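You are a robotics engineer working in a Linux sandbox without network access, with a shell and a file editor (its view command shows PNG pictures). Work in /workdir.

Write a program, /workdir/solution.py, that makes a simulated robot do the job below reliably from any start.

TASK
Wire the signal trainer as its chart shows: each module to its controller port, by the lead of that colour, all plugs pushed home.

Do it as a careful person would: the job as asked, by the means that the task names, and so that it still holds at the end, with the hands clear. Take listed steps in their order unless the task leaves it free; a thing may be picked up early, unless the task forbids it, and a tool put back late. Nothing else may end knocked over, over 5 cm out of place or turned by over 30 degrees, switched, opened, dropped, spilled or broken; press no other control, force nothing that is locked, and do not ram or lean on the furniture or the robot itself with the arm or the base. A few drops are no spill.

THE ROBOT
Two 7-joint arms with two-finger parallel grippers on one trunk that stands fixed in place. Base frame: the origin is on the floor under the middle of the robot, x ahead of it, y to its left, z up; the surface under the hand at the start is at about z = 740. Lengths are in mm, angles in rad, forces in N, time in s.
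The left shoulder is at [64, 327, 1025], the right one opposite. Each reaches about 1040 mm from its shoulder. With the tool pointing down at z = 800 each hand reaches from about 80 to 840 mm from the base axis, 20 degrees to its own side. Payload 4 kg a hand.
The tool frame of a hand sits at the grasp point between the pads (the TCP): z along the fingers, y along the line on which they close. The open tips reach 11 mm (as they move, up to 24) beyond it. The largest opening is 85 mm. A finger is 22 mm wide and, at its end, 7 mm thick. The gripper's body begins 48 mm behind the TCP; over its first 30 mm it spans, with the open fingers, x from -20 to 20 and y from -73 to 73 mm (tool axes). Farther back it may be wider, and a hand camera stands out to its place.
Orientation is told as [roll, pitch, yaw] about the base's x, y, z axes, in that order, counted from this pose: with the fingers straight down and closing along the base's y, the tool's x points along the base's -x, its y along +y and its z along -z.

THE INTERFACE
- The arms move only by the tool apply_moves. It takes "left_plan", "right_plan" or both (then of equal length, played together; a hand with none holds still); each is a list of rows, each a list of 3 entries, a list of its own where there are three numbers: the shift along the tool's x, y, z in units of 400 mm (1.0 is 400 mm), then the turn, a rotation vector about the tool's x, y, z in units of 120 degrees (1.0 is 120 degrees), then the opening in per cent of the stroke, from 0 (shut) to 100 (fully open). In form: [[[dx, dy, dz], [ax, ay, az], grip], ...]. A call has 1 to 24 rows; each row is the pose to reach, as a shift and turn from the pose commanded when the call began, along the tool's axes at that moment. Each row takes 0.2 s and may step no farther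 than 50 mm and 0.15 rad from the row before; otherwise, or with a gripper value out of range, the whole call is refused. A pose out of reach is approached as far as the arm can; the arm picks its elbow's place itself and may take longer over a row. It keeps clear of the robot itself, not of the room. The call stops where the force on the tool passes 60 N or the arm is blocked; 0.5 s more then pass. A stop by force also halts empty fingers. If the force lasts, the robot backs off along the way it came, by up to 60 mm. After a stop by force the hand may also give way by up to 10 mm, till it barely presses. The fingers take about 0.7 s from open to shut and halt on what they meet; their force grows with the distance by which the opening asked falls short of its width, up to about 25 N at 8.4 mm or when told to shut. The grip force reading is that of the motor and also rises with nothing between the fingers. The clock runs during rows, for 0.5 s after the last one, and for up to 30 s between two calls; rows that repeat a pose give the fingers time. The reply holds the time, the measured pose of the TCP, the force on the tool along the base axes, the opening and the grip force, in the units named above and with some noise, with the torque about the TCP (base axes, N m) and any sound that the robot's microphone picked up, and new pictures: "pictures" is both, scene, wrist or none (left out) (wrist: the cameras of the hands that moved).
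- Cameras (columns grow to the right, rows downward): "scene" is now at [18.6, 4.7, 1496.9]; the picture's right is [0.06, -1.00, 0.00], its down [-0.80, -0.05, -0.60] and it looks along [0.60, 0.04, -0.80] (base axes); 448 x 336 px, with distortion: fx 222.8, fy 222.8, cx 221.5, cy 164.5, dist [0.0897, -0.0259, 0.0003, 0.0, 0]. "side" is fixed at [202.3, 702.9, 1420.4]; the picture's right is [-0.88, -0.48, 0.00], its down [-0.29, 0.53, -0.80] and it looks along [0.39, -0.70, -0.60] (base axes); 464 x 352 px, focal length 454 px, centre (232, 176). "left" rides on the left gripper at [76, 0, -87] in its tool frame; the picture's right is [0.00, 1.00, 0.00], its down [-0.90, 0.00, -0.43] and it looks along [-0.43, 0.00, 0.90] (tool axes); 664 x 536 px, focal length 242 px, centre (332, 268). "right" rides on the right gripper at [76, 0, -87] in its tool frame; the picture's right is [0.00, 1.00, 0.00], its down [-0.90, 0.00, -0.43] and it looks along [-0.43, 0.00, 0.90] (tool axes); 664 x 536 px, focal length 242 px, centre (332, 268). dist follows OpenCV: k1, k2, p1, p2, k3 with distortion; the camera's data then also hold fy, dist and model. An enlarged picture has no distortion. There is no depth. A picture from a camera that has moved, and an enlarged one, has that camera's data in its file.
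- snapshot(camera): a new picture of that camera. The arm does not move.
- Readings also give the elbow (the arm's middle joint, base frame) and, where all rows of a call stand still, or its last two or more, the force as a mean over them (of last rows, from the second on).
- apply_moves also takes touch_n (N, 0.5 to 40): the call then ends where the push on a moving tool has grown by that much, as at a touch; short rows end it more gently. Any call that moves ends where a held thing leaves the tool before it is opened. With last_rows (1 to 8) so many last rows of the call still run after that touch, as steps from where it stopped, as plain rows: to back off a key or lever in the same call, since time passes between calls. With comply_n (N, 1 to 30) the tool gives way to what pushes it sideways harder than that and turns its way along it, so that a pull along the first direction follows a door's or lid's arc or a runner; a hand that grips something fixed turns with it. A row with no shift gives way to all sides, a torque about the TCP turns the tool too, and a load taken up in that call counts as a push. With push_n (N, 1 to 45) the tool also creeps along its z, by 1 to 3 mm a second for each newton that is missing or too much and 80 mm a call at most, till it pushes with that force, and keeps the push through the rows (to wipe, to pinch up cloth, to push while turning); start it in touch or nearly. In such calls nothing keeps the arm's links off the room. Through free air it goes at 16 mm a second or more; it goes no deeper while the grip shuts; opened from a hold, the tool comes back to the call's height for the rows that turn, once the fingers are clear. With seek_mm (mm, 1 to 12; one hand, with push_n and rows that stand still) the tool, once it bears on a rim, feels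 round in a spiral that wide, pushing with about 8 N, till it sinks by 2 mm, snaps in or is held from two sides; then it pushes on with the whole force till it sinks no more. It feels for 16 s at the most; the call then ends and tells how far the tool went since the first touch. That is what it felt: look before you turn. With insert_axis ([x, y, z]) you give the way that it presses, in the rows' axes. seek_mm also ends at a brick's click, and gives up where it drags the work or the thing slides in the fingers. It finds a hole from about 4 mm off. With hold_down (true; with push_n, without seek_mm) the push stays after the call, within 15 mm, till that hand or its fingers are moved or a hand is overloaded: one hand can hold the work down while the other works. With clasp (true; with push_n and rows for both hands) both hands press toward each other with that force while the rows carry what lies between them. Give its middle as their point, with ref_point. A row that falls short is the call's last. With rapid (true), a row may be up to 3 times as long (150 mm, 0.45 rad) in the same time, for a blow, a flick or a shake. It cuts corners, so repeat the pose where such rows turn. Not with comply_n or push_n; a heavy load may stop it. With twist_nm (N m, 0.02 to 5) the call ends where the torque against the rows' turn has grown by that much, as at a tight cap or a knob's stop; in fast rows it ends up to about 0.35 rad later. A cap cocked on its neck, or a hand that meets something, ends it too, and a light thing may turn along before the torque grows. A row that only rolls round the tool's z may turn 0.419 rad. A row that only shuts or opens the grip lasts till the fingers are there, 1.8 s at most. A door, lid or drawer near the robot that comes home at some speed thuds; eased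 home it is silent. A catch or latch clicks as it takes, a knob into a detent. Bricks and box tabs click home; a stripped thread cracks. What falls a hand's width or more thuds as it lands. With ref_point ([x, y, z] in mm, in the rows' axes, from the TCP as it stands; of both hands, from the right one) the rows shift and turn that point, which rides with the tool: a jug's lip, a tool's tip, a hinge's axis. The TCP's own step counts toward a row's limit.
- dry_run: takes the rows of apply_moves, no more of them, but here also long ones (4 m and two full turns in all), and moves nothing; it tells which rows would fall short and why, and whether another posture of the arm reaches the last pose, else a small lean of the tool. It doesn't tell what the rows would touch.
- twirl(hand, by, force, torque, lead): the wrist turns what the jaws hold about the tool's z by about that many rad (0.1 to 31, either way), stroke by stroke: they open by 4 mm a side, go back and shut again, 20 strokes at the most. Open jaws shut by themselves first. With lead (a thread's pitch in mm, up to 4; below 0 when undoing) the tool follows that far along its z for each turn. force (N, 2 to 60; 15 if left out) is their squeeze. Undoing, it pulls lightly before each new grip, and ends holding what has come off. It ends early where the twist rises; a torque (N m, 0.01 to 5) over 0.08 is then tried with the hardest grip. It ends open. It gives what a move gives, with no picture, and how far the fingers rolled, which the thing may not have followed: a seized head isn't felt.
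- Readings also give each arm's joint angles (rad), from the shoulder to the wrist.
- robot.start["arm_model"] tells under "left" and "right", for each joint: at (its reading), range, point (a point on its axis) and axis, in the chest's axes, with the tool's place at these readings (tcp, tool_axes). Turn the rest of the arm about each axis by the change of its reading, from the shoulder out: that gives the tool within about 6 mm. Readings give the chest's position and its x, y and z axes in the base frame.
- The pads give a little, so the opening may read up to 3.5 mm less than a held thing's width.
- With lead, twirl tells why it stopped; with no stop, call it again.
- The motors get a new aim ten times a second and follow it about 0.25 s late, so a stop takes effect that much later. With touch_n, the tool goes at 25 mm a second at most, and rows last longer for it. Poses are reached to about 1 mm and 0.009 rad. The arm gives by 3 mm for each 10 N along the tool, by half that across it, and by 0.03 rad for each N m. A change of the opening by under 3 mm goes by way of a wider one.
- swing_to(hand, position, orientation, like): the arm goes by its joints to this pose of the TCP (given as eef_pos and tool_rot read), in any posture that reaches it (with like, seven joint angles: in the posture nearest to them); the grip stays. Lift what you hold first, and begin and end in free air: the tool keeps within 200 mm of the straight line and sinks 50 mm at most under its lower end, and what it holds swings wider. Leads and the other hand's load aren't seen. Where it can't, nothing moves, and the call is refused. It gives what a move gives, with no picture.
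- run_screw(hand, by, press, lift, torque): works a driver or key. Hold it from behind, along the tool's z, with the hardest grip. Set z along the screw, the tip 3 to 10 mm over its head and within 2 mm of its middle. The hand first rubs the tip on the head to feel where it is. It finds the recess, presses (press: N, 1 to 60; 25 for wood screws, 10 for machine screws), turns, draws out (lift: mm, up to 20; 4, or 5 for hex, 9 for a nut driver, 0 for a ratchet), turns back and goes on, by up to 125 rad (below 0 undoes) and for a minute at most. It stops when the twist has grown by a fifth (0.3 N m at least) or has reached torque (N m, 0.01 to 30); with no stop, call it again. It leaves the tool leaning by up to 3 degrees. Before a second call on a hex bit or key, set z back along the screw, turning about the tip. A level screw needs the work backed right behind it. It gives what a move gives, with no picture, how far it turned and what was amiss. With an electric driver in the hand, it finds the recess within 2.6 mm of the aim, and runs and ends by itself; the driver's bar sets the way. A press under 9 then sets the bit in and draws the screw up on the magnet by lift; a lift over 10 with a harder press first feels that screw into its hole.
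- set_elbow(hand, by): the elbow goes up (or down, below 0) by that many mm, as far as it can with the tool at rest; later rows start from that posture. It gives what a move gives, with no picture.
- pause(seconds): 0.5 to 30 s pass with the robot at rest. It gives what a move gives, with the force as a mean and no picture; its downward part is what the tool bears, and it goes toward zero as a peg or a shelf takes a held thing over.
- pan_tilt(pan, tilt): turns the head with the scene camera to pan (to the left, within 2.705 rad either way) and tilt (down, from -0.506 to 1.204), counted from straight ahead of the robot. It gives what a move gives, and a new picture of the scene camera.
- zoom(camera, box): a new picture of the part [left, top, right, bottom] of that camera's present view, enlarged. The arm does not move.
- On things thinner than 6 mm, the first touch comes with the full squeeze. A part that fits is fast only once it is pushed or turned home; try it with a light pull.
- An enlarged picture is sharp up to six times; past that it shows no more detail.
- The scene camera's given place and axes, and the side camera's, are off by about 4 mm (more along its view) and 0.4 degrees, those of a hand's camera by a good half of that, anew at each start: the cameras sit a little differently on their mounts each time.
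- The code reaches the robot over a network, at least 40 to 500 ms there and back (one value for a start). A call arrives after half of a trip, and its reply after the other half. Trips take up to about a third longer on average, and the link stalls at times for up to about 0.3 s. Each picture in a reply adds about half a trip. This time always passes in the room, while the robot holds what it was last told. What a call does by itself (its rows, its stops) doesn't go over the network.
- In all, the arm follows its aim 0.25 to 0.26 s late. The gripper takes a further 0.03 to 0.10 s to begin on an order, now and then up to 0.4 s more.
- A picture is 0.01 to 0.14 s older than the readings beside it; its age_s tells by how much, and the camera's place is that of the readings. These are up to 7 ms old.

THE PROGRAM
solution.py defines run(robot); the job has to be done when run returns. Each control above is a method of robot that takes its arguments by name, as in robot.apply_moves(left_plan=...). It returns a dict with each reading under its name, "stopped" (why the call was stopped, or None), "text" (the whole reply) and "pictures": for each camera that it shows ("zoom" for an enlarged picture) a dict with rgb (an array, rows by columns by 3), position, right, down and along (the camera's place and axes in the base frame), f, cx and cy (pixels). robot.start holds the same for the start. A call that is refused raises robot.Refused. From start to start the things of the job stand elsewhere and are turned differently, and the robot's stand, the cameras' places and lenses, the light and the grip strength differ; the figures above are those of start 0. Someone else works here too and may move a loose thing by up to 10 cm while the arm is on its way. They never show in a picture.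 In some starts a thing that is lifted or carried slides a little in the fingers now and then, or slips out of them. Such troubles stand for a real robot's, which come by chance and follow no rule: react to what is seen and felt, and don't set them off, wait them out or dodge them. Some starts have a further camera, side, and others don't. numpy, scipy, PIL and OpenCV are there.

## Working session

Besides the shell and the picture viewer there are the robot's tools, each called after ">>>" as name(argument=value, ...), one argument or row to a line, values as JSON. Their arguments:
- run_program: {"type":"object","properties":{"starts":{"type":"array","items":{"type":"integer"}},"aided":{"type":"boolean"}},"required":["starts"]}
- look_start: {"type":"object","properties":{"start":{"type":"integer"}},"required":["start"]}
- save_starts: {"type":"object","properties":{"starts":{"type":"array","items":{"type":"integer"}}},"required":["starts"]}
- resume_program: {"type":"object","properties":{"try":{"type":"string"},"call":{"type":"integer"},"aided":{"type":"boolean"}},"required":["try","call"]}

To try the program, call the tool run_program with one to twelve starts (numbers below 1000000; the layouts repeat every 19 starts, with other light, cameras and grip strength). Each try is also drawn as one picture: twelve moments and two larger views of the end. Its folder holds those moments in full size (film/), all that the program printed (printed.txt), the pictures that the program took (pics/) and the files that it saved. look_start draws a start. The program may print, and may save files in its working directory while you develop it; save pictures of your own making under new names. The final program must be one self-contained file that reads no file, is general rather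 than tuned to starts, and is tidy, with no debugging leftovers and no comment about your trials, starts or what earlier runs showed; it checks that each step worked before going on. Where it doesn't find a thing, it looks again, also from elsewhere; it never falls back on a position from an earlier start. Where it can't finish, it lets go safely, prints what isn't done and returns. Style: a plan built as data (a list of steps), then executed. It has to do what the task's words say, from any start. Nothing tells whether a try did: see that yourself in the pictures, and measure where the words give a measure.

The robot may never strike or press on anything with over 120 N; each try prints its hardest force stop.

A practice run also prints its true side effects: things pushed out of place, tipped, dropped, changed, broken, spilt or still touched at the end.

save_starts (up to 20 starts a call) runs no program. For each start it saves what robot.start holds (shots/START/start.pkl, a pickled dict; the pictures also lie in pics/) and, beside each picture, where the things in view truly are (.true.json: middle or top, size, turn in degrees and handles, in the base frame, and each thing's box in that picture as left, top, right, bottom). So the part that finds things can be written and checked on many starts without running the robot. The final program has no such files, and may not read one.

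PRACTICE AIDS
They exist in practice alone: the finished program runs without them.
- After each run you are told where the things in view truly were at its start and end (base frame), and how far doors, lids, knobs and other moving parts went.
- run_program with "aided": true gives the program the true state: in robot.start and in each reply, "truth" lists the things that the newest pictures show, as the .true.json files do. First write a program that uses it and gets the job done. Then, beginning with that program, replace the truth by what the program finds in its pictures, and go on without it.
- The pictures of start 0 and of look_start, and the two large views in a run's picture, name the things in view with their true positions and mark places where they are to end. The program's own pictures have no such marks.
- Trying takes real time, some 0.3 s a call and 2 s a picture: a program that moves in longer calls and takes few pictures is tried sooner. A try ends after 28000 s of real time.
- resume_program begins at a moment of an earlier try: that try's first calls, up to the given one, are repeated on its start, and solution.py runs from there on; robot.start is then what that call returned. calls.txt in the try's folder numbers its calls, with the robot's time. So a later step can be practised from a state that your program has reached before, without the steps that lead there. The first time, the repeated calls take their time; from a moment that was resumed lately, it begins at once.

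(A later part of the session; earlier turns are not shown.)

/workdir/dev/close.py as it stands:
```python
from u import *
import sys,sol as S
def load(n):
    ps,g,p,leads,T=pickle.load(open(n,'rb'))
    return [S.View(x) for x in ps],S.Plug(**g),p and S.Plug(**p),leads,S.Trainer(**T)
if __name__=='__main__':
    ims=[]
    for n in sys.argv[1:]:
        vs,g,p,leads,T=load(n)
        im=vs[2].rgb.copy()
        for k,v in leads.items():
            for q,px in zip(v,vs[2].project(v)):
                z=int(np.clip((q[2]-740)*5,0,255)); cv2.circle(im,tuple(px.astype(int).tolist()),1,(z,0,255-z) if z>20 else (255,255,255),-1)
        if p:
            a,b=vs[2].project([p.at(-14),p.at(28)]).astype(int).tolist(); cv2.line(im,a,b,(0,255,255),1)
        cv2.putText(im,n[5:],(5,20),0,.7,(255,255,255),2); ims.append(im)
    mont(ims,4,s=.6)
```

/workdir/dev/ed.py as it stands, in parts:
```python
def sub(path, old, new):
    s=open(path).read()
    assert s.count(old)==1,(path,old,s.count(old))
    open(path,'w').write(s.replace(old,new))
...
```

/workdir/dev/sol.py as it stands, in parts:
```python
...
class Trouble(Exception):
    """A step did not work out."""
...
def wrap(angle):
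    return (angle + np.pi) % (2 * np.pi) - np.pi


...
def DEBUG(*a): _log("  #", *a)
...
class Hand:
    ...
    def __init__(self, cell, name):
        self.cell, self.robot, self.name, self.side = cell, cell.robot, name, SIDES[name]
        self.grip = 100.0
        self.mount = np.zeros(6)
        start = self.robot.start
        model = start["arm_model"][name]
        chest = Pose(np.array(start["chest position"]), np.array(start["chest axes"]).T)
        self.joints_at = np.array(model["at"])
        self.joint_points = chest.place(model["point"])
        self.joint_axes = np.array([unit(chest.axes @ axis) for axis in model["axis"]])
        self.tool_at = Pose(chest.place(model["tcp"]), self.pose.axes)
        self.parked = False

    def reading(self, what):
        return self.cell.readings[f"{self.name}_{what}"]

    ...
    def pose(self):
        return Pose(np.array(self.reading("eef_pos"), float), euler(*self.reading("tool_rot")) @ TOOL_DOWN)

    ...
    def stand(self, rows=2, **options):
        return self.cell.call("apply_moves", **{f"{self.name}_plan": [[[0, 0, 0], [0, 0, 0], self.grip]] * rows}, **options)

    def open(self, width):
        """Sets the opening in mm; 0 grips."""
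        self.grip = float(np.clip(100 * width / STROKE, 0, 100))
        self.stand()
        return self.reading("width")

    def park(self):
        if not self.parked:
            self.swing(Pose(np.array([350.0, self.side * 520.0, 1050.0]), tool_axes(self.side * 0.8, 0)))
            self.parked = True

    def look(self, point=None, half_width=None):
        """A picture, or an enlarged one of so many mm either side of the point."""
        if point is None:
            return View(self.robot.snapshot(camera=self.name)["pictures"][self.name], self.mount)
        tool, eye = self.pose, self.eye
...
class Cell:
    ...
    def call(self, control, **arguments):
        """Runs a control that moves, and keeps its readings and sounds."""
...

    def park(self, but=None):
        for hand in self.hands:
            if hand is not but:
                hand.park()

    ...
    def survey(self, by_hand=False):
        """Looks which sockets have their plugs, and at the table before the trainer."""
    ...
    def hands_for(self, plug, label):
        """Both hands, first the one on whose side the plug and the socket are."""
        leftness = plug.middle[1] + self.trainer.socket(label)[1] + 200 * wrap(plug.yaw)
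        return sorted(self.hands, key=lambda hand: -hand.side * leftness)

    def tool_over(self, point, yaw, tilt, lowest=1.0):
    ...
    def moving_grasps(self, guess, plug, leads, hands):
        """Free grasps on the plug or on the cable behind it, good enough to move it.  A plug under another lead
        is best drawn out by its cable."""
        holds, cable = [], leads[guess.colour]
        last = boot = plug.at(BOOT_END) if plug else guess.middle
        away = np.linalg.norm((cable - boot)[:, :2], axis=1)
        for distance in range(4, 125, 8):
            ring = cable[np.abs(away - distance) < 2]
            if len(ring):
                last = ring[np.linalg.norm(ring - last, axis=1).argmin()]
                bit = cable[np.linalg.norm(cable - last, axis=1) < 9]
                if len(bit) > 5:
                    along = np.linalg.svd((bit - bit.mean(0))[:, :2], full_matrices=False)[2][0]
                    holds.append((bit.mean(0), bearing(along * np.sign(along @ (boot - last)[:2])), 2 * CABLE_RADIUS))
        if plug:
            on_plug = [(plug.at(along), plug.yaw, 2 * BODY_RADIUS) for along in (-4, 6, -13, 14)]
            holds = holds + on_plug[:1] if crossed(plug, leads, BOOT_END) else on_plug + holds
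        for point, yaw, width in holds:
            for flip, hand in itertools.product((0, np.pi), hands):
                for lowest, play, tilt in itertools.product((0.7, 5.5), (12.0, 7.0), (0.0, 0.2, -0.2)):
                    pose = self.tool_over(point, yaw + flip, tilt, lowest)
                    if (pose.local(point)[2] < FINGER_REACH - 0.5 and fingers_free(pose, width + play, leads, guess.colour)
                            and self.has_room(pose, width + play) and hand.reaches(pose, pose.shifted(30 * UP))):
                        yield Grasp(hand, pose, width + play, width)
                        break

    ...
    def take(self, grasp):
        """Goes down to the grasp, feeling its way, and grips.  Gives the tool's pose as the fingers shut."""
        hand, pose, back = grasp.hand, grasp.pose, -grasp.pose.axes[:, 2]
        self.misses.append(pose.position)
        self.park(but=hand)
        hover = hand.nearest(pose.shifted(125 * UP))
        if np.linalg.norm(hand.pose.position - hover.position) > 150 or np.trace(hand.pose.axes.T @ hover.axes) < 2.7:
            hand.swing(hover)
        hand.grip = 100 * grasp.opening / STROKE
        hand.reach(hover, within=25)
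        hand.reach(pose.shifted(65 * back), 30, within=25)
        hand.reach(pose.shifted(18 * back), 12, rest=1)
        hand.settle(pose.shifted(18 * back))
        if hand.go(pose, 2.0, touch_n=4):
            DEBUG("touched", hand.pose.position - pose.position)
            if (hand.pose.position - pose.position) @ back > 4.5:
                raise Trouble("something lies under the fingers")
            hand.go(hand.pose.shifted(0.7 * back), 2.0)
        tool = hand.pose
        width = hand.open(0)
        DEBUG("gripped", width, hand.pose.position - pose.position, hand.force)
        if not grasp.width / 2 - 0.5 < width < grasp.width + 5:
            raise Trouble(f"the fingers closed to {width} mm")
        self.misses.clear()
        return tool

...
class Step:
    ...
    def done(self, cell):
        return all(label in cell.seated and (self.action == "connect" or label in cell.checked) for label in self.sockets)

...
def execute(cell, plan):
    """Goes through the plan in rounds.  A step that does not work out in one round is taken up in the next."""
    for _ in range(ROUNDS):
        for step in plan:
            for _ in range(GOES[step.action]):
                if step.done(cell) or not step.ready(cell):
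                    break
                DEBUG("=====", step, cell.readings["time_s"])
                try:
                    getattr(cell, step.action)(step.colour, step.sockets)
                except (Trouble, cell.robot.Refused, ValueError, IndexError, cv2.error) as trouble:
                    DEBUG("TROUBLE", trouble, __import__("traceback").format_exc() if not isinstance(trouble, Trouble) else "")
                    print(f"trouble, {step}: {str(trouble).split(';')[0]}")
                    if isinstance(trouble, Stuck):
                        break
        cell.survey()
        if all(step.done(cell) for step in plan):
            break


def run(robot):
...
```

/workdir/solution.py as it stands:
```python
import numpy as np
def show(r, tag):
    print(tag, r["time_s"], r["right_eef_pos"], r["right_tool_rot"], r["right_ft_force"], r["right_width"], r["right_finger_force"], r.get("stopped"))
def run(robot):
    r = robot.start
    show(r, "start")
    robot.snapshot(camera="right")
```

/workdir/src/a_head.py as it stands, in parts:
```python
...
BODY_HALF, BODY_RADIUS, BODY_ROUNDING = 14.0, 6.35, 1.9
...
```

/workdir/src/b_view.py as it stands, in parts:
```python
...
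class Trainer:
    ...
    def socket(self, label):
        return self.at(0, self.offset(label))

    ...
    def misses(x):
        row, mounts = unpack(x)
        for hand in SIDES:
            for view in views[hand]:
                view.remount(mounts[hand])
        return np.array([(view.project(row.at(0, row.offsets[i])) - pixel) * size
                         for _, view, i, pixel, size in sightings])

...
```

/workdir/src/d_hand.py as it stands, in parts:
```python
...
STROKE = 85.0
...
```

View /workdir/v/m.png

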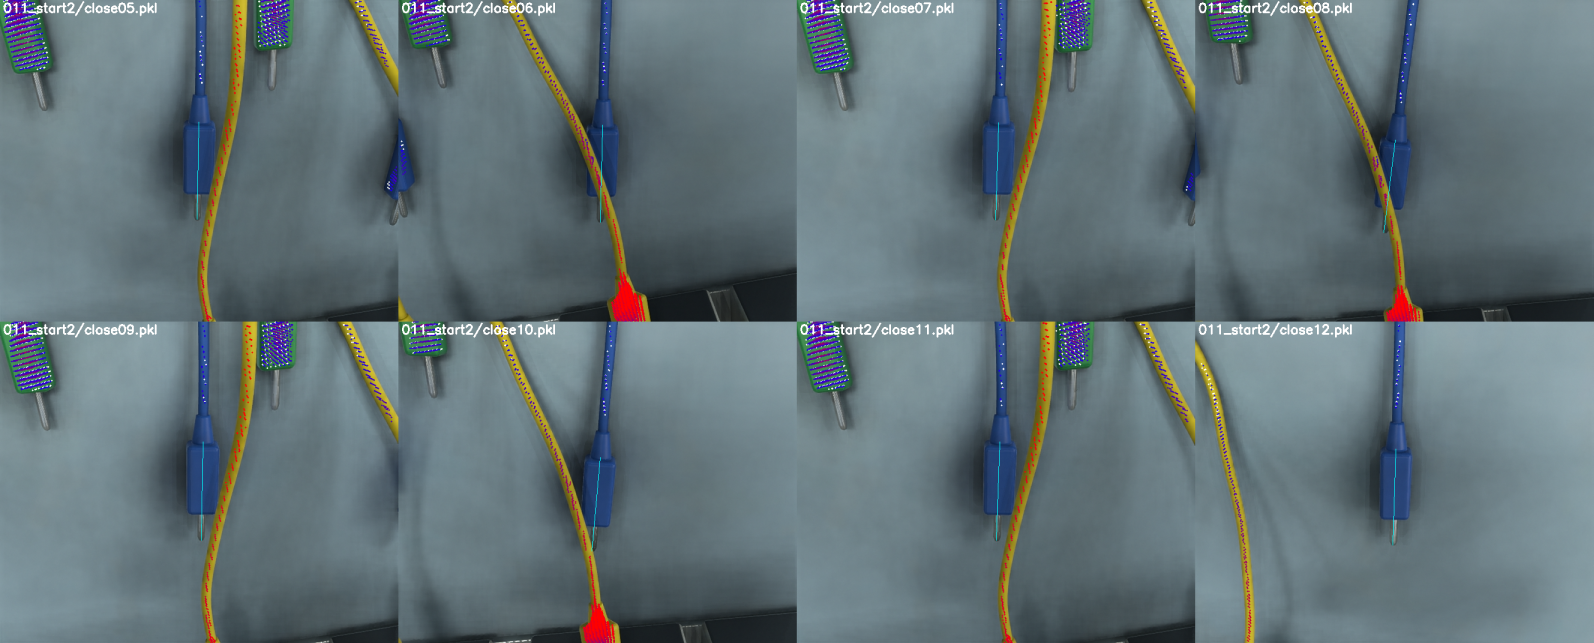

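```bash
cd /workdir; cat dev/ed.py build.sh; ./py - <<'EOF'
from ed import *
sub(d,'''        self.grip = 100.0
        self.mount''','''        self.grip = 100.0
        self.faults = 0         # failed grips in a row
        self.mount''')
sub(d,'''        """Sets the opening in mm; 0 grips."""
        self.grip = float(np.clip(100 * width / STROKE, 0, 100))
        self.stand()
        return self.reading("width")
''','''        self.grip = float(np.clip(100 * width / STROKE, 0, 100))
        self.stand()

    def shut(self, width):
        """Grips a thing of that width, gently at first.  Tells whether the fingers hold such a thing."""
        steps = [100 * step / STROKE for step in (width + 3.5, width - 1, width - 5) if 3 < step < self.reading("width") - 3]
        self.grip = 0.0
        rows = [[[0, 0, 0], [0, 0, 0], grip] for grip in (*steps, 0.0, 0.0)]
        stopped = self.cell.call("apply_moves", **{f"{self.name}_plan": rows})["stopped"]
        holds = not stopped and width / 2 - 0.5 < self.reading("width") < width + 5
        self.faults = 0 if holds else self.faults + 1 + bool(stopped)
        return holds
''')
sub(e,'''        width = hand.open(0)
        DEBUG("gripped", width, hand.pose.position - pose.position, hand.force)
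        if not grasp.width / 2 - 0.5 < width < grasp.width + 5:
            raise Trouble(f"the fingers closed to {width} mm")
''','''        DEBUG("shutting", hand.pose.position - pose.position, self.readings["time_s"])
        if not hand.shut(grasp.width):
            raise Trouble(f"the {hand.name} fingers closed to {hand.reading('width')} mm")
        DEBUG("gripped", hand.reading("width"), hand.pose.position - pose.position, hand.force, self.readings["time_s"])
''')
sub(e,'''                hand.open(0)
                regrips -= 1
                DEBUG("regripped", hand.reading("width"))
''','''                if not hand.shut(2 * BODY_RADIUS):
                    break
                regrips -= 1
                DEBUG("regripped", hand.reading("width"))
''')
sub(e,'''        """Both hands, first the one on whose side the plug and the socket are."""
        leftness = plug.middle[1] + self.trainer.socket(label)[1] + 200 * wrap(plug.yaw)
        return sorted(self.hands, key=lambda hand: -hand.side * leftness)
''','''        """The hands, first the one on whose side the plug and the socket are.  One that keeps failing is left out."""
        leftness = plug.middle[1] + self.trainer.socket(label)[1] + 200 * wrap(plug.yaw)
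        hands = [hand for hand in self.hands if hand.faults < 3] or self.hands
        return sorted(hands, key=lambda hand: -hand.side * leftness)
''')
sub(e,'''            ring = cable[np.abs(away - distance) < 2]
''','''            ring = cable[(np.abs(away - distance) < 2) & (np.linalg.norm((cable - last)[:, :2], axis=1) < 45)]
''')
sub(f,'''        cell.survey()
        if all(step.done(cell) for step in plan):
            break
''','''        cell.survey()
        if all(step.done(cell) for step in plan):
            break
        cell.start_afresh()
''')
sub(e,'''    def park(self, but=None):
''','''    def start_afresh(self):
        """Gives the hands and the places that failed another chance."""
        self.misses.clear()
        for hand in self.hands:
            hand.faults = min(hand.faults, 2)

    def park(self, but=None):
''')
EOF
cat src/b_view.py
```

```text
def sub(path, old, new):
    s=open(path).read()
    assert s.count(old)==1,(path,old,s.count(old))
    open(path,'w').write(s.replace(old,new))
a,b,c,d,e,f=['/workdir/src/'+n for n in ('a_head.py','b_view.py','c_plug.py','d_hand.py','e_cell.py','f_plan.py')]
#!/bin/bash
# build.sh [extra]: development build with DEBUG output
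cd /workdir
{ cat src/a_head.py; cat dev/debug.py; cat src/[b-z]_*.py; if [ -n "$1" ]; then cat "$1"; fi; } > ${OUT:-solution.py}
# ---------------------------------------------------------------- pictures

class View:
    """A picture and its camera.  The rows of axes are the picture's right, its down and the line of sight."""

    def __init__(self, picture, mount=np.zeros(6)):
        self.rgb = picture["rgb"]
        self.f = picture["f"]
        self.middle = np.array([picture["cx"], picture["cy"]]) - 0.5
        self.given = (np.array(picture["position"], float),
                      np.array([picture["right"], picture["down"], picture["along"]], float))
        self.remount(mount)
        self.masks = {}
        self.least_chroma = 0.09

    def remount(self, mount):
        """Corrects the camera's given place by a shift and a turn in its own axes."""
        position, axes = self.given
        self.position = position + mount[:3] @ axes
        self.axes = turn(mount[3:]) @ axes

    def depth(self, points):
        return (np.asarray(points) - self.position) @ self.axes[2]

    def project(self, points):
        local = (np.asarray(points) - self.position) @ self.axes.T
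        return self.middle + self.f * local[..., :2] / np.maximum(local[..., 2:], 1.0)

    def shows(self, points, margin=0):
        pixels = self.project(points)
        return ((pixels >= margin) & (pixels <= np.array(self.rgb.shape[1::-1]) - 1 - margin)).all(-1)

    def sample(self, image, points):
        """The image's values at a grid of points in space."""
        pixels = self.project(points).astype(np.float32)
        return cv2.remap(image, pixels[..., 0], pixels[..., 1], cv2.INTER_LINEAR)

    def grey(self):
        return cv2.cvtColor(self.rgb, cv2.COLOR_RGB2GRAY).astype(np.float32)

    def mask(self, colour):
        """1 where the picture shows that lead colour, else 0."""
        if not self.masks:
            smooth = cv2.GaussianBlur(self.rgb.astype(np.float32) / 255, (0, 0), 0.7)
            hue, saturation, value = cv2.split(cv2.cvtColor(smooth, cv2.COLOR_RGB2HSV))
            for name, (low, high, least) in COLOURS.items():
                vivid = (saturation > least) & (saturation * value > self.least_chroma)
                self.masks[name] = (vivid & ((hue - low) % 360 < high - low)).astype(np.float32)
        return self.masks[colour]


def grid(middle, across, down, half_width, half_height, step):
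    """Points on a plane, laid out as a picture whose right is across."""
    columns = np.arange(-half_width, half_width + step / 2, step)[None, :, None]
    rows = np.arange(-half_height, half_height + step / 2, step)[:, None, None]
    return np.asarray(middle) + columns * np.asarray(across) + rows * np.asarray(down)


def ring_match(image, step, squash=1.0, extent=1.5 * RING_RADIUS):
    """How well each pixel of a flattened picture passes for the middle of a socket's ring, out to the extent."""
    reach = int(extent / step)
    y, x = np.mgrid[-reach:reach + 1, -reach:reach + 1] * step
    radius = np.hypot(x, y / squash)
    ring = cv2.GaussianBlur(((radius < RING_RADIUS) & (radius > HOLE_RADIUS)).astype(np.float32), (0, 0), 0.8 / step)
    padded = cv2.copyMakeBorder(image, *[reach] * 4, cv2.BORDER_REPLICATE)
    contrast = cv2.matchTemplate(padded, (ring - ring.mean()) / (ring.var() * ring.size), cv2.TM_CCORR)
    return cv2.matchTemplate(padded, ring, cv2.TM_CCOEFF_NORMED) * (contrast > 20)


def word_picture(word):
    """The word in bold capitals, bright on dark, 40 pixels high."""
    parts = []
    for letter in word:
        width = {" ": 8, "I": 9, "M": 41, "O": 40, "A": 40, "V": 38, "L": 30, "E": 32, "P": 32}.get(letter, 35)
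        glyph = np.zeros((140, 140), np.uint8)
        cv2.putText(glyph, letter, (20, 110), cv2.FONT_HERSHEY_SIMPLEX, 3.5, 255, 16)
        if letter != " ":
            x, y, w, h = cv2.boundingRect(glyph)
            glyph = glyph[y:y + h, x:x + w]
        gap = 2 if letter in "ALTV" else 4
        parts.append(np.pad(cv2.resize(glyph, (width, 40), interpolation=cv2.INTER_AREA), ((0, 0), (gap, gap))))
    return np.hstack(parts).astype(np.float32)


def read_words(patches, words):
    """Gives each patch (bright letters 11 to 24 pixels high) one of the words, or None where that is in doubt."""
    scores = np.zeros((len(patches), len(words)))
    for j, word in enumerate(words):
        picture = np.pad(word_picture(word), ((7, 7), (12, 12)))
        for height, stretch in itertools.product(np.geomspace(11, 24, 10), np.geomspace(0.74, 1.12, 12)):
            template = cv2.resize(picture, None, fx=height * stretch / 40, fy=height / 40, interpolation=cv2.INTER_AREA)
            template = cv2.GaussianBlur(template, (0, 0), 1.0)
            for i, patch in enumerate(patches):
                if (np.array(template.shape) <= patch.shape).all():
                    scores[i, j] = max(scores[i, j], cv2.matchTemplate(patch, template, cv2.TM_CCOEFF_NORMED).max())
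    rows, columns = linear_sum_assignment(scores, maximize=True)
    chosen = scores[:, columns]
    gain = np.diag(chosen)[:, None] + np.diag(chosen) - chosen - chosen.T + np.eye(len(rows))
    DEBUG("read", np.round(np.diag(chosen), 2), round(gain.min(), 3))
    if np.diag(chosen).min() < 0.5 or gain.min() < 0.03:
        return None
    return [words[j] for j in columns]


def read_chart(view):
    """The chart's rows as (module, colour, port), or None."""
    bars = {}
    for colour in COLOURS:
        count, labels = cv2.connectedComponents(view.mask(colour).astype(np.uint8))
        for label in range(1, count):
            pixels = np.argwhere(labels == label)[:, ::-1].astype(float)
            if np.ptp(pixels[:, 0]) < 40:
                continue
            along = np.linalg.svd(pixels - pixels.mean(0), full_matrices=False)[2][0]
            along *= np.sign(along[0])
            offsets = (pixels - pixels.mean(0)) @ np.array([along, [-along[1], along[0]]]).T
            if along[0] > 0.85 and np.ptp(offsets[:, 1]) < 0.12 * np.ptp(offsets[:, 0]):
                ends = pixels.mean(0) + np.outer([offsets[:, 0].min(), offsets[:, 0].max()], along)
                bars.setdefault(colour, []).append(ends)
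    if len(bars) < len(COLOURS):
        return None
    ends = np.array(min(itertools.product(*bars.values()), key=lambda four: np.ptp(four, axis=0).sum()))
    order = np.argsort(ends[:, 0, 1])
    ink, columns = -view.grey(), []
    for side, words in enumerate((MODULES, PORTS)):
        down = (ends[order[-1], side] - ends[order[0], side]) / 3
        patches = []
        for bar in ends:
            along = bar[1] - bar[0]
            middle = bar[side] + along * (0.33 if side else -0.33)
            pixels = grid(middle, along / 170, down / 50, 64, 22, 1).astype(np.float32)
            patches.append(cv2.remap(ink, pixels[..., 0], pixels[..., 1], cv2.INTER_CUBIC, None, cv2.BORDER_REPLICATE))
        columns.append(read_words(patches, words))
    if None in columns:
        return None
    return [(columns[0][i], list(bars)[i], columns[1][i]) for i in order]


# ---------------------------------------------------------------- the trainer

@dataclass
class Trainer:
    """The row of sockets: its middle, the way in which plugs go in, and each socket's offset to the left."""
    middle: np.ndarray
    yaw: float
    offsets: np.ndarray
    labels: list = None

    @property
    def inward(self):
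        return heading(self.yaw)

    @property
    def left(self):
        return heading(self.yaw + np.pi / 2)

    @property
    def table(self):
        return self.middle[2] - SOCKET_HEIGHT

    def at(self, before, left, height=SOCKET_HEIGHT):
        """The point so far before the front, left of the middle and over the table."""
        return self.middle - before * self.inward + left * self.left + (height - SOCKET_HEIGHT) * UP

    def local(self, points):
        """The reverse of at."""
        return (np.asarray(points) - self.middle) @ np.array([-self.inward, self.left, UP]).T + SOCKET_HEIGHT * UP

    def offset(self, label):
        return self.offsets[self.labels.index(label)]

    def socket(self, label):
        return self.at(0, self.offset(label))

    def clearance(self, points):
        """The least distance of the points from the boxes, the parts on top of them and the chart."""
        local = self.local(points)
        local[:, 1] = np.abs(local[:, 1])
        width = np.abs(self.offsets).max()
        blocks = ((0, width + 45, 88), (-24, width + 35, 158), (-115, 240, 430))
        return min(np.max([local[:, 0] - front, local[:, 1] - half, local[:, 2] - top], axis=0).min()
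                   for front, half, top in blocks)


def find_trainer(views):
    """Finds the row of socket rings in pictures from the head, or gives None."""
    points = grid([600, 0, TABLE_Z + SOCKET_HEIGHT], [0, -1, 0], [-1, 0, 0], 700, 330, 1.0)
    score = np.max([ring_match(view.sample(view.grey(), points), 1.0, 0.75) * view.shows(points, 6)
                    for view in views], axis=0)
    peaks = (score > 0.6) & (score == ndimage.maximum_filter(score, 25))
    rings, scores = points[peaks], score[peaks]
    wanted, best = len(MODULES + PORTS), (0, None)
    for a, b in itertools.combinations(rings, 2):
        near = np.flatnonzero((np.abs(np.cross(rings - a, unit(b - a))[:, 2]) < 2.5)
                              & (np.linalg.norm(rings - a, axis=1) < 700))
        near = near[np.argsort(-scores[near])[:wanted]]
        if len(near) == wanted and scores[near].sum() > best[0]:
            best = (scores[near].sum(), rings[near])
    DEBUG("rings", len(rings), round(best[0] / wanted, 2))
    if best[0] < 0.72 * wanted:
        return None
    middle = best[1].mean(0)
    left = np.linalg.svd(best[1] - middle)[2][0]
    left *= np.sign(left[1])
    return Trainer(middle, bearing(left) - np.pi / 2, np.sort((best[1] - middle) @ left))


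def read_labels(trainer, views):
    """The words over the sockets, or None."""
    patches = []
    for offset in trainer.offsets:
        half = min(42, 0.56 * np.sort(np.abs(trainer.offsets - offset))[1])
        points = grid(trainer.at(0, offset, SOCKET_HEIGHT + 28), -trainer.left, -UP, half, 13, 0.7)
        view = max(views, key=lambda v: v.shows(points).mean())
        patches.append(view.sample(view.grey(), points))
    return read_words(patches, MODULES + PORTS)


def find_ring(view, trainer, guess, reach, extent=1.5 * RING_RADIUS):
    """The middle of the socket ring near the guess, on the trainer's front, or None."""
    step = 0.4
    points = grid(guess, -trainer.left, -UP, reach + 12, reach + 12, step)
    if not view.shows(guess, 8):
        return None
    score = ring_match(view.sample(view.grey(), points), step, extent=extent)
    score[np.linalg.norm(points - guess, axis=2) > reach] = 0
    if extent < 6: DEBUG("ring score", score.max())
    if score.max() < 0.8:
        return None
    weight = np.maximum(score - 0.9 * score.max(), 0)
    return np.tensordot(weight, points, 2) / weight.sum()


def calibrate(trainer, views):
    """Fits the row of sockets and each hand camera's mount to the rings that views (lists by hand) show."""
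    sightings = []
    for h, hand in enumerate(SIDES):
        for view in views[hand]:
            for i, offset in enumerate(trainer.offsets):
                ring = find_ring(view, trainer, trainer.at(0, offset), 20)
                if ring is not None:
                    sightings.append((h, view, i, view.project(ring), view.depth(ring) / view.f))
    if any(len({id(s[1]) for s in sightings if s[0] == h}) < 2 for h in range(2)):
        return None
    start = np.concatenate([np.zeros(12), trainer.middle, [trainer.yaw], trainer.offsets])
    spread = np.array(([2.0] * 3 + [0.004] * 3) * 2 + [10, 10, 5, 0.02] + [1.5] * len(trainer.offsets))

    def unpack(x):
        x = start + x * spread
        return Trainer(x[12:15], x[15], x[16:], trainer.labels), dict(zip(SIDES, x[:12].reshape(2, 6)))

    def misses(x):
        row, mounts = unpack(x)
        for hand in SIDES:
            for view in views[hand]:
                view.remount(mounts[hand])
        return np.array([(view.project(row.at(0, row.offsets[i])) - pixel) * size
                         for _, view, i, pixel, size in sightings])

    fit = least_squares(lambda x: np.concatenate([misses(x).ravel() / 0.2, x]), np.zeros(len(start)),
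                        loss="soft_l1", f_scale=2.0)
    error = np.median(np.linalg.norm(misses(fit.x), axis=1))
    DEBUG("calibrated", len(sightings), round(error, 2), unpack(fit.x))
    return unpack(fit.x) if error < 0.8 else None
```

```bash
cd /workdir; ./build.sh; cp solution.py dev/v014.py; OUT=dev/sol.py ./build.sh; timeout 500 ./py dev/t10.py 2>&1 | tail -5
```

```text
       [-0.36, -0.93, -0.07],
       [ 0.2 ,  0.  , -0.98]]))
0.9814648628234863 [Plug(colour='green', middle=array([419.89, -31.01, 745.9 ]), axes=array([[-0.86,  0.5 ,  0.  ],
       [-0.5 , -0.86, -0.  ],
       [-0.  ,  0.  ,  1.  ]]))]
```

>>> run_program(
  starts=[20,21,22,26,27,28,29,30,31,32,33,34],
)

```text
start 20: the program ran to its end; ended at 886 s after 446 calls; force stops 0; side effects: none; picture: runs/014_start20/film.png
truly, at the start (base frame, mm): blue lead middle [291.0, 358.0, 743.0]; blue plug middle [400.0, 356.0, 746.0], turned -115.0 degrees; blue plug middle [362.0, 275.0, 746.0], turned -115.0 degrees; green lead middle [266.0, 144.0, 743.0]; green plug middle [365.0, 192.0, 746.0], turned -88.0 degrees; green plug middle [368.0, 102.0, 746.0], turned -88.0 degrees; red lead middle [352.0, -5.0, 743.0]; red plug middle [453.0, 37.0, 746.0], turned -92.0 degrees; red plug middle [451.0, -53.0, 746.0], turned -92.0 degrees; yellow lead middle [335.0, -97.0, 743.0]; yellow plug middle [445.0, -104.0, 746.0], turned -117.0 degrees; yellow plug middle [403.0, -184.0, 746.0], turned -117.0 degrees
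truly, at the end (base frame, mm): blue lead middle [411.0, -85.0, 783.0]; blue plug middle [488.0, -200.0, 785.0], turned 90.0 degrees; blue plug middle [488.0, 38.0, 785.0], turned -89.0 degrees; green lead middle [412.0, 221.0, 765.0]; green plug middle [488.0, 340.0, 785.0], turned -90.0 degrees; green plug middle [488.0, 102.0, 785.0], turned -90.0 degrees; red lead middle [391.0, -62.0, 764.0]; red plug middle [488.0, -14.0, 785.0], turned -90.0 degrees; red plug middle [488.0, -110.0, 785.0], turned -90.0 degrees; yellow lead middle [393.0, 193.0, 771.0]; yellow plug middle [488.0, 154.0, 785.0], turned 91.0 degrees; yellow plug middle [488.0, 250.0, 785.0], turned -90.0 degrees; folded orange t-shirt middle [424.0, 678.0, 769.0], turned -89.0 degrees; turret middle [500.0, -600.0, 775.0], turned -90.0 degrees; folded orange t-shirt middle [431.0, 681.0, 749.0], turned -91.0 degrees; elbow housing middle [600.0, -597.0, 785.0], turned -90.0 degrees
all leads are connected and all plugs are home

start 21: the program ran to its end; ended at 961 s after 487 calls; force stops 0; side effects: none; picture: runs/014_start21/film.png
truly, at the start (base frame, mm): blue lead middle [371.0, 79.0, 744.0]; blue plug middle [479.0, 99.0, 746.0], turned -103.0 degrees; blue plug middle [457.0, 12.0, 746.0], turned -103.0 degrees; green lead middle [306.0, 17.0, 743.0]; green plug middle [411.0, 49.0, 746.0], turned -98.0 degrees; green plug middle [399.0, -41.0, 746.0], turned -98.0 degrees; red lead middle [371.0, -203.0, 743.0]; red plug middle [450.0, -128.0, 746.0], turned -70.0 degrees; red plug middle [481.0, -212.0, 746.0], turned -71.0 degrees; yellow lead middle [304.0, -174.0, 745.0]; yellow plug middle [411.0, -186.0, 747.0], turned -120.0 degrees; yellow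 plug middle [375.0, -256.0, 749.0], turned -115.0 degrees
truly, at the end (base frame, mm): blue lead middle [462.0, -227.0, 785.0]; blue plug middle [538.0, -350.0, 785.0], turned -90.0 degrees; blue plug middle [538.0, -112.0, 785.0], turned 90.0 degrees; green lead middle [459.0, 70.0, 784.0]; green plug middle [538.0, 190.0, 785.0], turned -90.0 degrees; green plug middle [538.0, -48.0, 785.0], turned -90.0 degrees; red lead middle [441.0, -212.0, 764.0]; red plug middle [538.0, -164.0, 785.0], turned -90.0 degrees; red plug middle [538.0, -260.0, 785.0], turned -90.0 degrees; yellow lead middle [443.0, 62.0, 771.0]; yellow plug middle [538.0, 4.0, 785.0], turned -90.0 degrees; yellow plug middle [538.0, 100.0, 785.0], turned 89.0 degrees; folded orange t-shirt middle [473.0, 528.0, 769.0], turned -89.0 degrees; folded orange t-shirt middle [480.0, 531.0, 749.0], turned -91.0 degrees; turret middle [550.0, -750.0, 775.0], turned -90.0 degrees
all leads are connected and all plugs are home

start 22: the program ran to its end; ended at 920 s after 438 calls; force stops 0; side effects: none; picture: runs/014_start22/film.png
truly, at the start (base frame, mm): blue lead middle [320.0, 304.0, 743.0]; blue plug middle [395.0, 384.0, 746.0], turned -68.0 degrees; blue plug middle [429.0, 300.0, 746.0], turned -68.0 degrees; green lead middle [302.0, 184.0, 743.0]; green plug middle [412.0, 189.0, 746.0], turned -112.0 degrees; green plug middle [379.0, 105.0, 746.0], turned -112.0 degrees; red lead middle [270.0, -95.0, 744.0]; red plug middle [329.0, -3.0, 746.0], turned -55.0 degrees; red plug middle [379.0, -77.0, 747.0], turned -58.0 degrees; yellow lead middle [362.0, -102.0, 743.0]; yellow plug middle [463.0, -57.0, 746.0], turned -91.0 degrees; yellow plug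 middle [462.0, -148.0, 746.0], turned -89.0 degrees
truly, at the end (base frame, mm): blue lead middle [413.0, -80.0, 763.0]; blue plug middle [488.0, 38.0, 785.0], turned -89.0 degrees; blue plug middle [488.0, -200.0, 785.0], turned -91.0 degrees; green lead middle [412.0, 221.0, 765.0]; green plug middle [488.0, 340.0, 785.0], turned -90.0 degrees; green plug middle [488.0, 102.0, 785.0], turned -91.0 degrees; red lead middle [393.0, -57.0, 772.0]; red plug middle [488.0, -110.0, 785.0], turned -90.0 degrees; red plug middle [488.0, -14.0, 785.0], turned 90.0 degrees; yellow lead middle [394.0, 209.0, 772.0]; yellow plug middle [488.0, 154.0, 785.0], turned -90.0 degrees; yellow plug middle [488.0, 250.0, 785.0], turned 88.0 degrees; folded orange t-shirt middle [423.0, 678.0, 769.0], turned -89.0 degrees; turret middle [500.0, -600.0, 775.0], turned -90.0 degrees; folded orange t-shirt middle [430.0, 681.0, 749.0], turned -91.0 degrees; elbow housing middle [600.0, -597.0, 785.0], turned -90.0 degrees
all leads are connected and all plugs are home

start 26: the program ran to its end; ended at 992 s after 482 calls; force stops 0; side effects: none; picture: runs/014_start26/film.png
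truly, at the start (base frame, mm): blue lead middle [407.0, 256.0, 743.0]; blue plug middle [515.0, 236.0, 746.0], turned -125.0 degrees; blue plug middle [463.0, 162.0, 746.0], turned -125.0 degrees; green lead middle [413.0, 7.0, 743.0]; green plug middle [506.0, 54.0, 746.0], turned -81.0 degrees; green plug middle [520.0, -35.0, 746.0], turned -81.0 degrees; red lead middle [349.0, -125.0, 743.0]; red plug middle [422.0, -43.0, 746.0], turned -66.0 degrees; red plug middle [459.0, -125.0, 746.0], turned -66.0 degrees; yellow lead middle [328.0, -238.0, 743.0]; yellow plug middle [426.0, -189.0, 746.0], turned -88.0 degrees; yellow plug middle [430.0, -279.0, 746.0], turned -88.0 degrees
truly, at the end (base frame, mm): blue lead middle [509.0, -182.0, 772.0]; blue plug middle [588.0, -62.0, 785.0], turned -90.0 degrees; blue plug middle [588.0, -300.0, 785.0], turned -91.0 degrees; green lead middle [512.0, 125.0, 766.0]; green plug middle [588.0, 240.0, 785.0], turned -90.0 degrees; green plug middle [588.0, 2.0, 785.0], turned -91.0 degrees; red lead middle [491.0, -164.0, 763.0]; red plug middle [588.0, -114.0, 785.0], turned -90.0 degrees; red plug middle [588.0, -210.0, 785.0], turned -90.0 degrees; yellow lead middle [492.0, 97.0, 771.0]; yellow plug middle [588.0, 54.0, 785.0], turned 92.0 degrees; yellow plug middle [588.0, 150.0, 785.0], turned -90.0 degrees; folded orange t-shirt middle [524.0, 578.0, 769.0], turned -89.0 degrees; folded orange t-shirt middle [531.0, 581.0, 749.0], turned -91.0 degrees; turret middle [600.0, -700.0, 775.0], turned -90.0 degrees
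all leads are connected and all plugs are home

start 27: the program ran to its end; ended at 954 s after 437 calls; force stops 0; side effects: none; picture: runs/014_start27/film.png
truly, at the start (base frame, mm): blue lead middle [353.0, 314.0, 743.0]; blue plug middle [461.0, 294.0, 746.0], turned -125.0 degrees; blue plug middle [410.0, 220.0, 746.0], turned -125.0 degrees; green lead middle [393.0, -34.0, 744.0]; green plug middle [478.0, 29.0, 746.0], turned -74.0 degrees; green plug middle [503.0, -57.0, 746.0], turned -74.0 degrees; red lead middle [321.0, 5.0, 743.0]; red plug middle [427.0, -21.0, 746.0], turned -128.0 degrees; red plug middle [372.0, -92.0, 746.0], turned -128.0 degrees; yellow lead middle [337.0, -175.0, 743.0]; yellow plug middle [442.0, -144.0, 746.0], turned -98.0 degrees; yellow plug middle [430.0, -233.0, 746.0], turned -98.0 degrees
truly, at the end (base frame, mm): blue lead middle [461.0, -135.0, 782.0]; blue plug middle [538.0, -250.0, 785.0], turned 90.0 degrees; blue plug middle [538.0, -12.0, 785.0], turned -89.0 degrees; green lead middle [463.0, 174.0, 763.0]; green plug middle [538.0, 290.0, 785.0], turned -90.0 degrees; green plug middle [538.0, 52.0, 785.0], turned -90.0 degrees; red lead middle [441.0, -112.0, 764.0]; red plug middle [538.0, -64.0, 785.0], turned -90.0 degrees; red plug middle [538.0, -160.0, 785.0], turned -90.0 degrees; yellow lead middle [442.0, 147.0, 771.0]; yellow plug middle [538.0, 104.0, 784.0], turned 92.0 degrees; yellow plug middle [538.0, 200.0, 785.0], turned -90.0 degrees; folded orange t-shirt middle [474.0, 628.0, 769.0], turned -89.0 degrees; folded orange t-shirt middle [481.0, 631.0, 749.0], turned -91.0 degrees; turret middle [550.0, -650.0, 775.0], turned -90.0 degrees; elbow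 housing middle [650.0, -647.0, 785.0], turned -90.0 degrees
all leads are connected and all plugs are home

start 28: the program ran to its end; ended at 983 s after 427 calls; force stops 0; side effects: none; picture: runs/014_start28/film.png
truly, at the start (base frame, mm): blue lead middle [447.0, 247.0, 743.0]; blue plug middle [503.0, 341.0, 746.0], turned -55.0 degrees; blue plug middle [555.0, 267.0, 746.0], turned -55.0 degrees; green lead middle [437.0, 120.0, 743.0]; green plug middle [508.0, 204.0, 746.0], turned -64.0 degrees; green plug middle [547.0, 123.0, 746.0], turned -64.0 degrees; red lead middle [391.0, -19.0, 743.0]; red plug middle [475.0, 52.0, 746.0], turned -74.0 degrees; red plug middle [500.0, -34.0, 746.0], turned -74.0 degrees; yellow lead middle [453.0, -142.0, 743.0]; yellow plug middle [544.0, -81.0, 746.0], turned -81.0 degrees; yellow plug middle [559.0, -170.0, 746.0], turned -81.0 degrees
truly, at the end (base frame, mm): blue lead middle [559.0, -79.0, 773.0]; blue plug middle [638.0, 38.0, 785.0], turned -90.0 degrees; blue plug middle [638.0, -200.0, 785.0], turned -90.0 degrees; green lead middle [561.0, 222.0, 766.0]; green plug middle [638.0, 340.0, 785.0], turned -90.0 degrees; green plug middle [638.0, 102.0, 785.0], turned -90.0 degrees; red lead middle [541.0, -62.0, 763.0]; red plug middle [638.0, -14.0, 785.0], turned -90.0 degrees; red plug middle [638.0, -110.0, 785.0], turned -90.0 degrees; yellow lead middle [542.0, 199.0, 771.0]; yellow plug middle [638.0, 154.0, 784.0], turned 91.0 degrees; yellow plug middle [638.0, 250.0, 785.0], turned -90.0 degrees; folded orange t-shirt middle [573.0, 678.0, 769.0], turned -89.0 degrees; folded orange t-shirt middle [580.0, 681.0, 749.0], turned -91.0 degrees; turret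 middle [650.0, -600.0, 775.0], turned -90.0 degrees
all leads are connected and all plugs are home

start 29: the program ran to its end; ended at 939 s after 426 calls; force stops 0; side effects: none; picture: runs/014_start29/film.png
truly, at the start (base frame, mm): blue lead middle [354.0, 353.0, 743.0]; blue plug middle [453.0, 400.0, 746.0], turned -88.0 degrees; blue plug middle [456.0, 310.0, 746.0], turned -88.0 degrees; green lead middle [386.0, 103.0, 743.0]; green plug middle [471.0, 173.0, 746.0], turned -75.0 degrees; green plug middle [495.0, 86.0, 746.0], turned -75.0 degrees; red lead middle [381.0, -56.0, 743.0]; red plug middle [475.0, 2.0, 746.0], turned -82.0 degrees; red plug middle [487.0, -87.0, 746.0], turned -82.0 degrees; yellow lead middle [415.0, -154.0, 743.0]; yellow plug middle [523.0, -137.0, 746.0], turned -105.0 degrees; yellow plug middle [500.0, -224.0, 746.0], turned -105.0 degrees
truly, at the end (base frame, mm): blue lead middle [511.0, -84.0, 784.0]; blue plug middle [588.0, -200.0, 785.0], turned 90.0 degrees; blue plug middle [587.0, 38.0, 785.0], turned -90.0 degrees; green lead middle [511.0, 221.0, 767.0]; green plug middle [588.0, 340.0, 785.0], turned -90.0 degrees; green plug middle [588.0, 102.0, 785.0], turned -91.0 degrees; red lead middle [491.0, -62.0, 764.0]; red plug middle [588.0, -14.0, 785.0], turned -90.0 degrees; red plug middle [588.0, -110.0, 785.0], turned -90.0 degrees; yellow lead middle [491.0, 203.0, 763.0]; yellow plug middle [588.0, 250.0, 785.0], turned -90.0 degrees; yellow plug middle [588.0, 154.0, 785.0], turned -90.0 degrees; folded orange t-shirt middle [523.0, 678.0, 769.0], turned -89.0 degrees; folded orange t-shirt middle [530.0, 681.0, 749.0], turned -91.0 degrees; turret middle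 [600.0, -600.0, 775.0], turned -90.0 degrees; dial ring middle [600.0, -700.0, 745.0], turned -90.0 degrees
all leads are connected and all plugs are home

start 30: the program ran to its end; ended at 1208 s after 563 calls; force stops 0; side effects: none; picture: runs/014_start30/film.png
truly, at the start (base frame, mm): blue lead middle [476.0, 288.0, 743.0]; blue plug middle [559.0, 359.0, 746.0], turned -74.0 degrees; blue plug middle [584.0, 272.0, 746.0], turned -74.0 degrees; green lead middle [490.0, 102.0, 743.0]; green plug middle [586.0, 154.0, 746.0], turned -86.0 degrees; green plug middle [593.0, 64.0, 746.0], turned -86.0 degrees; red lead middle [491.0, -75.0, 743.0]; red plug middle [578.0, -15.0, 746.0], turned -74.0 degrees; red plug middle [602.0, -102.0, 746.0], turned -74.0 degrees; yellow lead middle [380.0, -155.0, 743.0]; yellow plug middle [485.0, -122.0, 746.0], turned -97.0 degrees; yellow plug middle [474.0, -212.0, 746.0], turned -97.0 degrees
truly, at the end (base frame, mm): blue lead middle [560.0, -79.0, 773.0]; blue plug middle [638.0, 38.0, 785.0], turned -90.0 degrees; blue plug middle [638.0, -200.0, 785.0], turned -90.0 degrees; green lead middle [561.0, 221.0, 767.0]; green plug middle [638.0, 340.0, 785.0], turned -90.0 degrees; green plug middle [638.0, 102.0, 785.0], turned -90.0 degrees; red lead middle [542.0, -52.0, 763.0]; red plug middle [638.0, -14.0, 785.0], turned -90.0 degrees; red plug middle [638.0, -110.0, 785.0], turned -90.0 degrees; yellow lead middle [541.0, 202.0, 763.0]; yellow plug middle [638.0, 250.0, 785.0], turned -90.0 degrees; yellow plug middle [638.0, 154.0, 785.0], turned -90.0 degrees; folded orange t-shirt middle [573.0, 678.0, 769.0], turned -89.0 degrees; folded orange t-shirt middle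 [580.0, 681.0, 749.0], turned -91.0 degrees; turret middle [650.0, -600.0, 775.0], turned -90.0 degrees
trouble, connect the red lead at LAMP and OUT B: the plug did not snap in
trouble, connect the red lead at LAMP and OUT B: the plug sits badly in the fingers
trouble, connect the red lead at LAMP and OUT B: the plug sits badly in the fingers
trouble, connect the red lead at LAMP and OUT B: the plug sits badly in the fingers
all leads are connected and all plugs are home

start 31: the program ran to its end; ended at 866 s after 439 calls; force stops 0; side effects: none; picture: runs/014_start31/film.png
truly, at the start (base frame, mm): blue lead middle [314.0, 435.0, 743.0]; blue plug middle [423.0, 445.0, 746.0], turned -109.0 degrees; blue plug middle [394.0, 360.0, 746.0], turned -109.0 degrees; green lead middle [314.0, 187.0, 743.0]; green plug middle [416.0, 227.0, 746.0], turned -93.0 degrees; green plug middle [412.0, 137.0, 746.0], turned -93.0 degrees; red lead middle [291.0, -34.0, 743.0]; red plug middle [365.0, 40.0, 746.0], turned -64.0 degrees; red plug middle [405.0, -40.0, 746.0], turned -64.0 degrees; yellow lead middle [250.0, -169.0, 743.0]; yellow plug middle [312.0, -79.0, 746.0], turned -59.0 degrees; yellow plug middle [359.0, -156.0, 746.0], turned -59.0 degrees; folded orange t-shirt middle [424.0, 728.0, 769.0], turned -89.0 degrees; folded orange t-shirt middle [431.0, 731.0, 749.0], turned -91.0 degrees
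truly, at the end (base frame, mm): blue lead middle [409.0, -29.0, 773.0]; blue plug middle [488.0, 88.0, 785.0], turned -89.0 degrees; blue plug middle [488.0, -150.0, 785.0], turned -90.0 degrees; green lead middle [412.0, 271.0, 766.0]; green plug middle [488.0, 390.0, 785.0], turned -90.0 degrees; green plug middle [488.0, 152.0, 785.0], turned -90.0 degrees; red lead middle [392.0, -2.0, 763.0]; red plug middle [488.0, 36.0, 785.0], turned -91.0 degrees; red plug middle [488.0, -60.0, 785.0], turned -90.0 degrees; yellow lead middle [392.0, 248.0, 771.0]; yellow plug middle [488.0, 204.0, 785.0], turned 90.0 degrees; yellow plug middle [488.0, 300.0, 785.0], turned -90.0 degrees; turret middle [500.0, -550.0, 775.0], turned -90.0 degrees; folded orange t-shirt middle [424.0, 728.0, 769.0], turned -89.0 degrees; dial ring middle [500.0, -650.0, 745.0], turned -90.0 degrees; elbow housing middle [600.0, -547.0, 785.0], turned -90.0 degrees
all leads are connected and all plugs are home

start 32: the program ran to its end; ended at 1115 s after 449 calls; force stops 0; side effects: none; picture: runs/014_start32/film.png
truly, at the start (base frame, mm): blue lead middle [437.0, 273.0, 743.0]; blue plug middle [516.0, 349.0, 746.0], turned -70.0 degrees; blue plug middle [546.0, 265.0, 746.0], turned -70.0 degrees; green lead middle [376.0, 31.0, 743.0]; green plug middle [473.0, 81.0, 746.0], turned -87.0 degrees; green plug middle [478.0, -9.0, 746.0], turned -87.0 degrees; red lead middle [339.0, -4.0, 744.0]; red plug middle [441.0, 38.0, 746.0], turned -92.0 degrees; red plug middle [438.0, -53.0, 746.0], turned -92.0 degrees; yellow lead middle [407.0, -99.0, 743.0]; yellow plug middle [519.0, -115.0, 746.0], turned -126.0 degrees; yellow plug middle [466.0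, -188.0, 746.0], turned -126.0 degrees
truly, at the end (base frame, mm): blue lead middle [510.0, -80.0, 773.0]; blue plug middle [588.0, 38.0, 785.0], turned -89.0 degrees; blue plug middle [588.0, -200.0, 785.0], turned -90.0 degrees; green lead middle [513.0, 222.0, 763.0]; green plug middle [588.0, 340.0, 785.0], turned -89.0 degrees; green plug middle [588.0, 102.0, 785.0], turned -90.0 degrees; red lead middle [491.0, -62.0, 763.0]; red plug middle [588.0, -14.0, 785.0], turned -90.0 degrees; red plug middle [588.0, -110.0, 785.0], turned -90.0 degrees; yellow lead middle [493.0, 201.0, 772.0]; yellow plug middle [588.0, 154.0, 784.0], turned 92.0 degrees; yellow plug middle [587.0, 250.0, 785.0], turned -90.0 degrees; folded orange t-shirt middle [524.0, 678.0, 769.0], turned -89.0 degrees; folded orange t-shirt middle [531.0, 681.0, 749.0], turned -91.0 degrees; turret middle [600.0, -600.0, 775.0], turned -90.0 degrees; dial ring middle [600.0, -700.0, 745.0], turned -90.0 degrees
all leads are connected and all plugs are home

start 33: the program ran to its end; ended at 1032 s after 434 calls; force stops 0; side effects: none; picture: runs/014_start33/film.png
truly, at the start (base frame, mm): blue lead middle [387.0, 283.0, 743.0]; blue plug middle [493.0, 311.0, 746.0], turned -100.0 degrees; blue plug middle [478.0, 222.0, 746.0], turned -100.0 degrees; green lead middle [370.0, 55.0, 743.0]; green plug middle [479.0, 66.0, 746.0], turned -109.0 degrees; green plug middle [451.0, -20.0, 746.0], turned -109.0 degrees; red lead middle [330.0, -101.0, 743.0]; red plug middle [440.0, -97.0, 746.0], turned -112.0 degrees; red plug middle [406.0, -180.0, 746.0], turned -112.0 degrees; yellow lead middle [394.0, -310.0, 743.0]; yellow plug middle [481.0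, -243.0, 746.0], turned -77.0 degrees; yellow plug middle [502.0, -331.0, 746.0], turned -77.0 degrees; folded orange t-shirt middle [473.0, 578.0, 769.0], turned -89.0 degrees
truly, at the end (base frame, mm): blue lead middle [459.0, -179.0, 773.0]; blue plug middle [538.0, -62.0, 785.0], turned -89.0 degrees; blue plug middle [538.0, -300.0, 785.0], turned -91.0 degrees; green lead middle [461.0, 121.0, 767.0]; green plug middle [538.0, 240.0, 785.0], turned -90.0 degrees; green plug middle [538.0, 2.0, 785.0], turned -90.0 degrees; red lead middle [441.0, -162.0, 763.0]; red plug middle [538.0, -114.0, 785.0], turned -90.0 degrees; red plug middle [538.0, -210.0, 784.0], turned -90.0 degrees; yellow lead middle [441.0, 103.0, 763.0]; yellow plug middle [538.0, 150.0, 785.0], turned -90.0 degrees; yellow plug middle [538.0, 54.0, 785.0], turned -90.0 degrees; folded orange t-shirt middle [473.0, 578.0, 769.0], turned -89.0 degrees; folded orange t-shirt middle [480.0, 581.0, 749.0], turned -91.0 degrees; turret middle [550.0, -700.0, 775.0], turned -90.0 degrees; elbow housing middle [650.0, -697.0, 785.0], turned -90.0 degrees
all leads are connected and all plugs are home

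start 34: the program ran to its end; ended at 1363 s after 556 calls; force stops 0; side effects: none; picture: runs/014_start34/film.png
truly, at the start (base frame, mm): blue lead middle [315.0, 277.0, 743.0]; blue plug middle [394.0, 353.0, 746.0], turned -70.0 degrees; blue plug middle [425.0, 269.0, 746.0], turned -70.0 degrees; green lead middle [357.0, 51.0, 743.0]; green plug middle [419.0, 142.0, 746.0], turned -58.0 degrees; green plug middle [466.0, 65.0, 746.0], turned -58.0 degrees; red lead middle [384.0, -68.0, 743.0]; red plug middle [481.0, -27.0, 746.0], turned -86.0 degrees; red plug middle [487.0, -117.0, 746.0], turned -86.0 degrees; yellow lead middle [229.0, -91.0, 741.0]; yellow plug middle [335.0, -62.0, 747.0], turned -99.0 degrees; yellow plug middle [321.0, -152.0, 746.0], turned -99.0 degrees
truly, at the end (base frame, mm): blue lead middle [467.0, -139.0, 789.0]; blue plug middle [538.0, -250.0, 785.0], turned 90.0 degrees; blue plug middle [538.0, -12.0, 785.0], turned -89.0 degrees; green lead middle [459.0, 173.0, 770.0]; green plug middle [538.0, 290.0, 785.0], turned -90.0 degrees; green plug middle [538.0, 53.0, 785.0], turned -92.0 degrees; red lead middle [463.0, -103.0, 784.0]; red plug middle [538.0, -64.0, 785.0], turned -90.0 degrees; red plug middle [538.0, -160.0, 785.0], turned -90.0 degrees; yellow lead middle [438.0, 152.0, 783.0]; yellow plug middle [538.0, 104.0, 785.0], turned 90.0 degrees; yellow plug middle [538.0, 200.0, 785.0], turned 90.0 degrees; folded orange t-shirt middle [473.0, 628.0, 769.0], turned -89.0 degrees; folded orange t-shirt middle [480.0, 631.0, 749.0], turned -91.0 degrees; turret middle [550.0, -650.0, 775.0], turned -90.0 degrees; elbow housing middle [650.0, -647.0, 785.0], turned -90.0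 degrees
trouble, connect the red lead at LAMP and OUT B: stopped in row 5 (right hand): the force on the tool changed by as much as was asked
trouble, connect the yellow lead at SENSOR and IN A: the plug did not snap in
all leads are connected and all plugs are home
```

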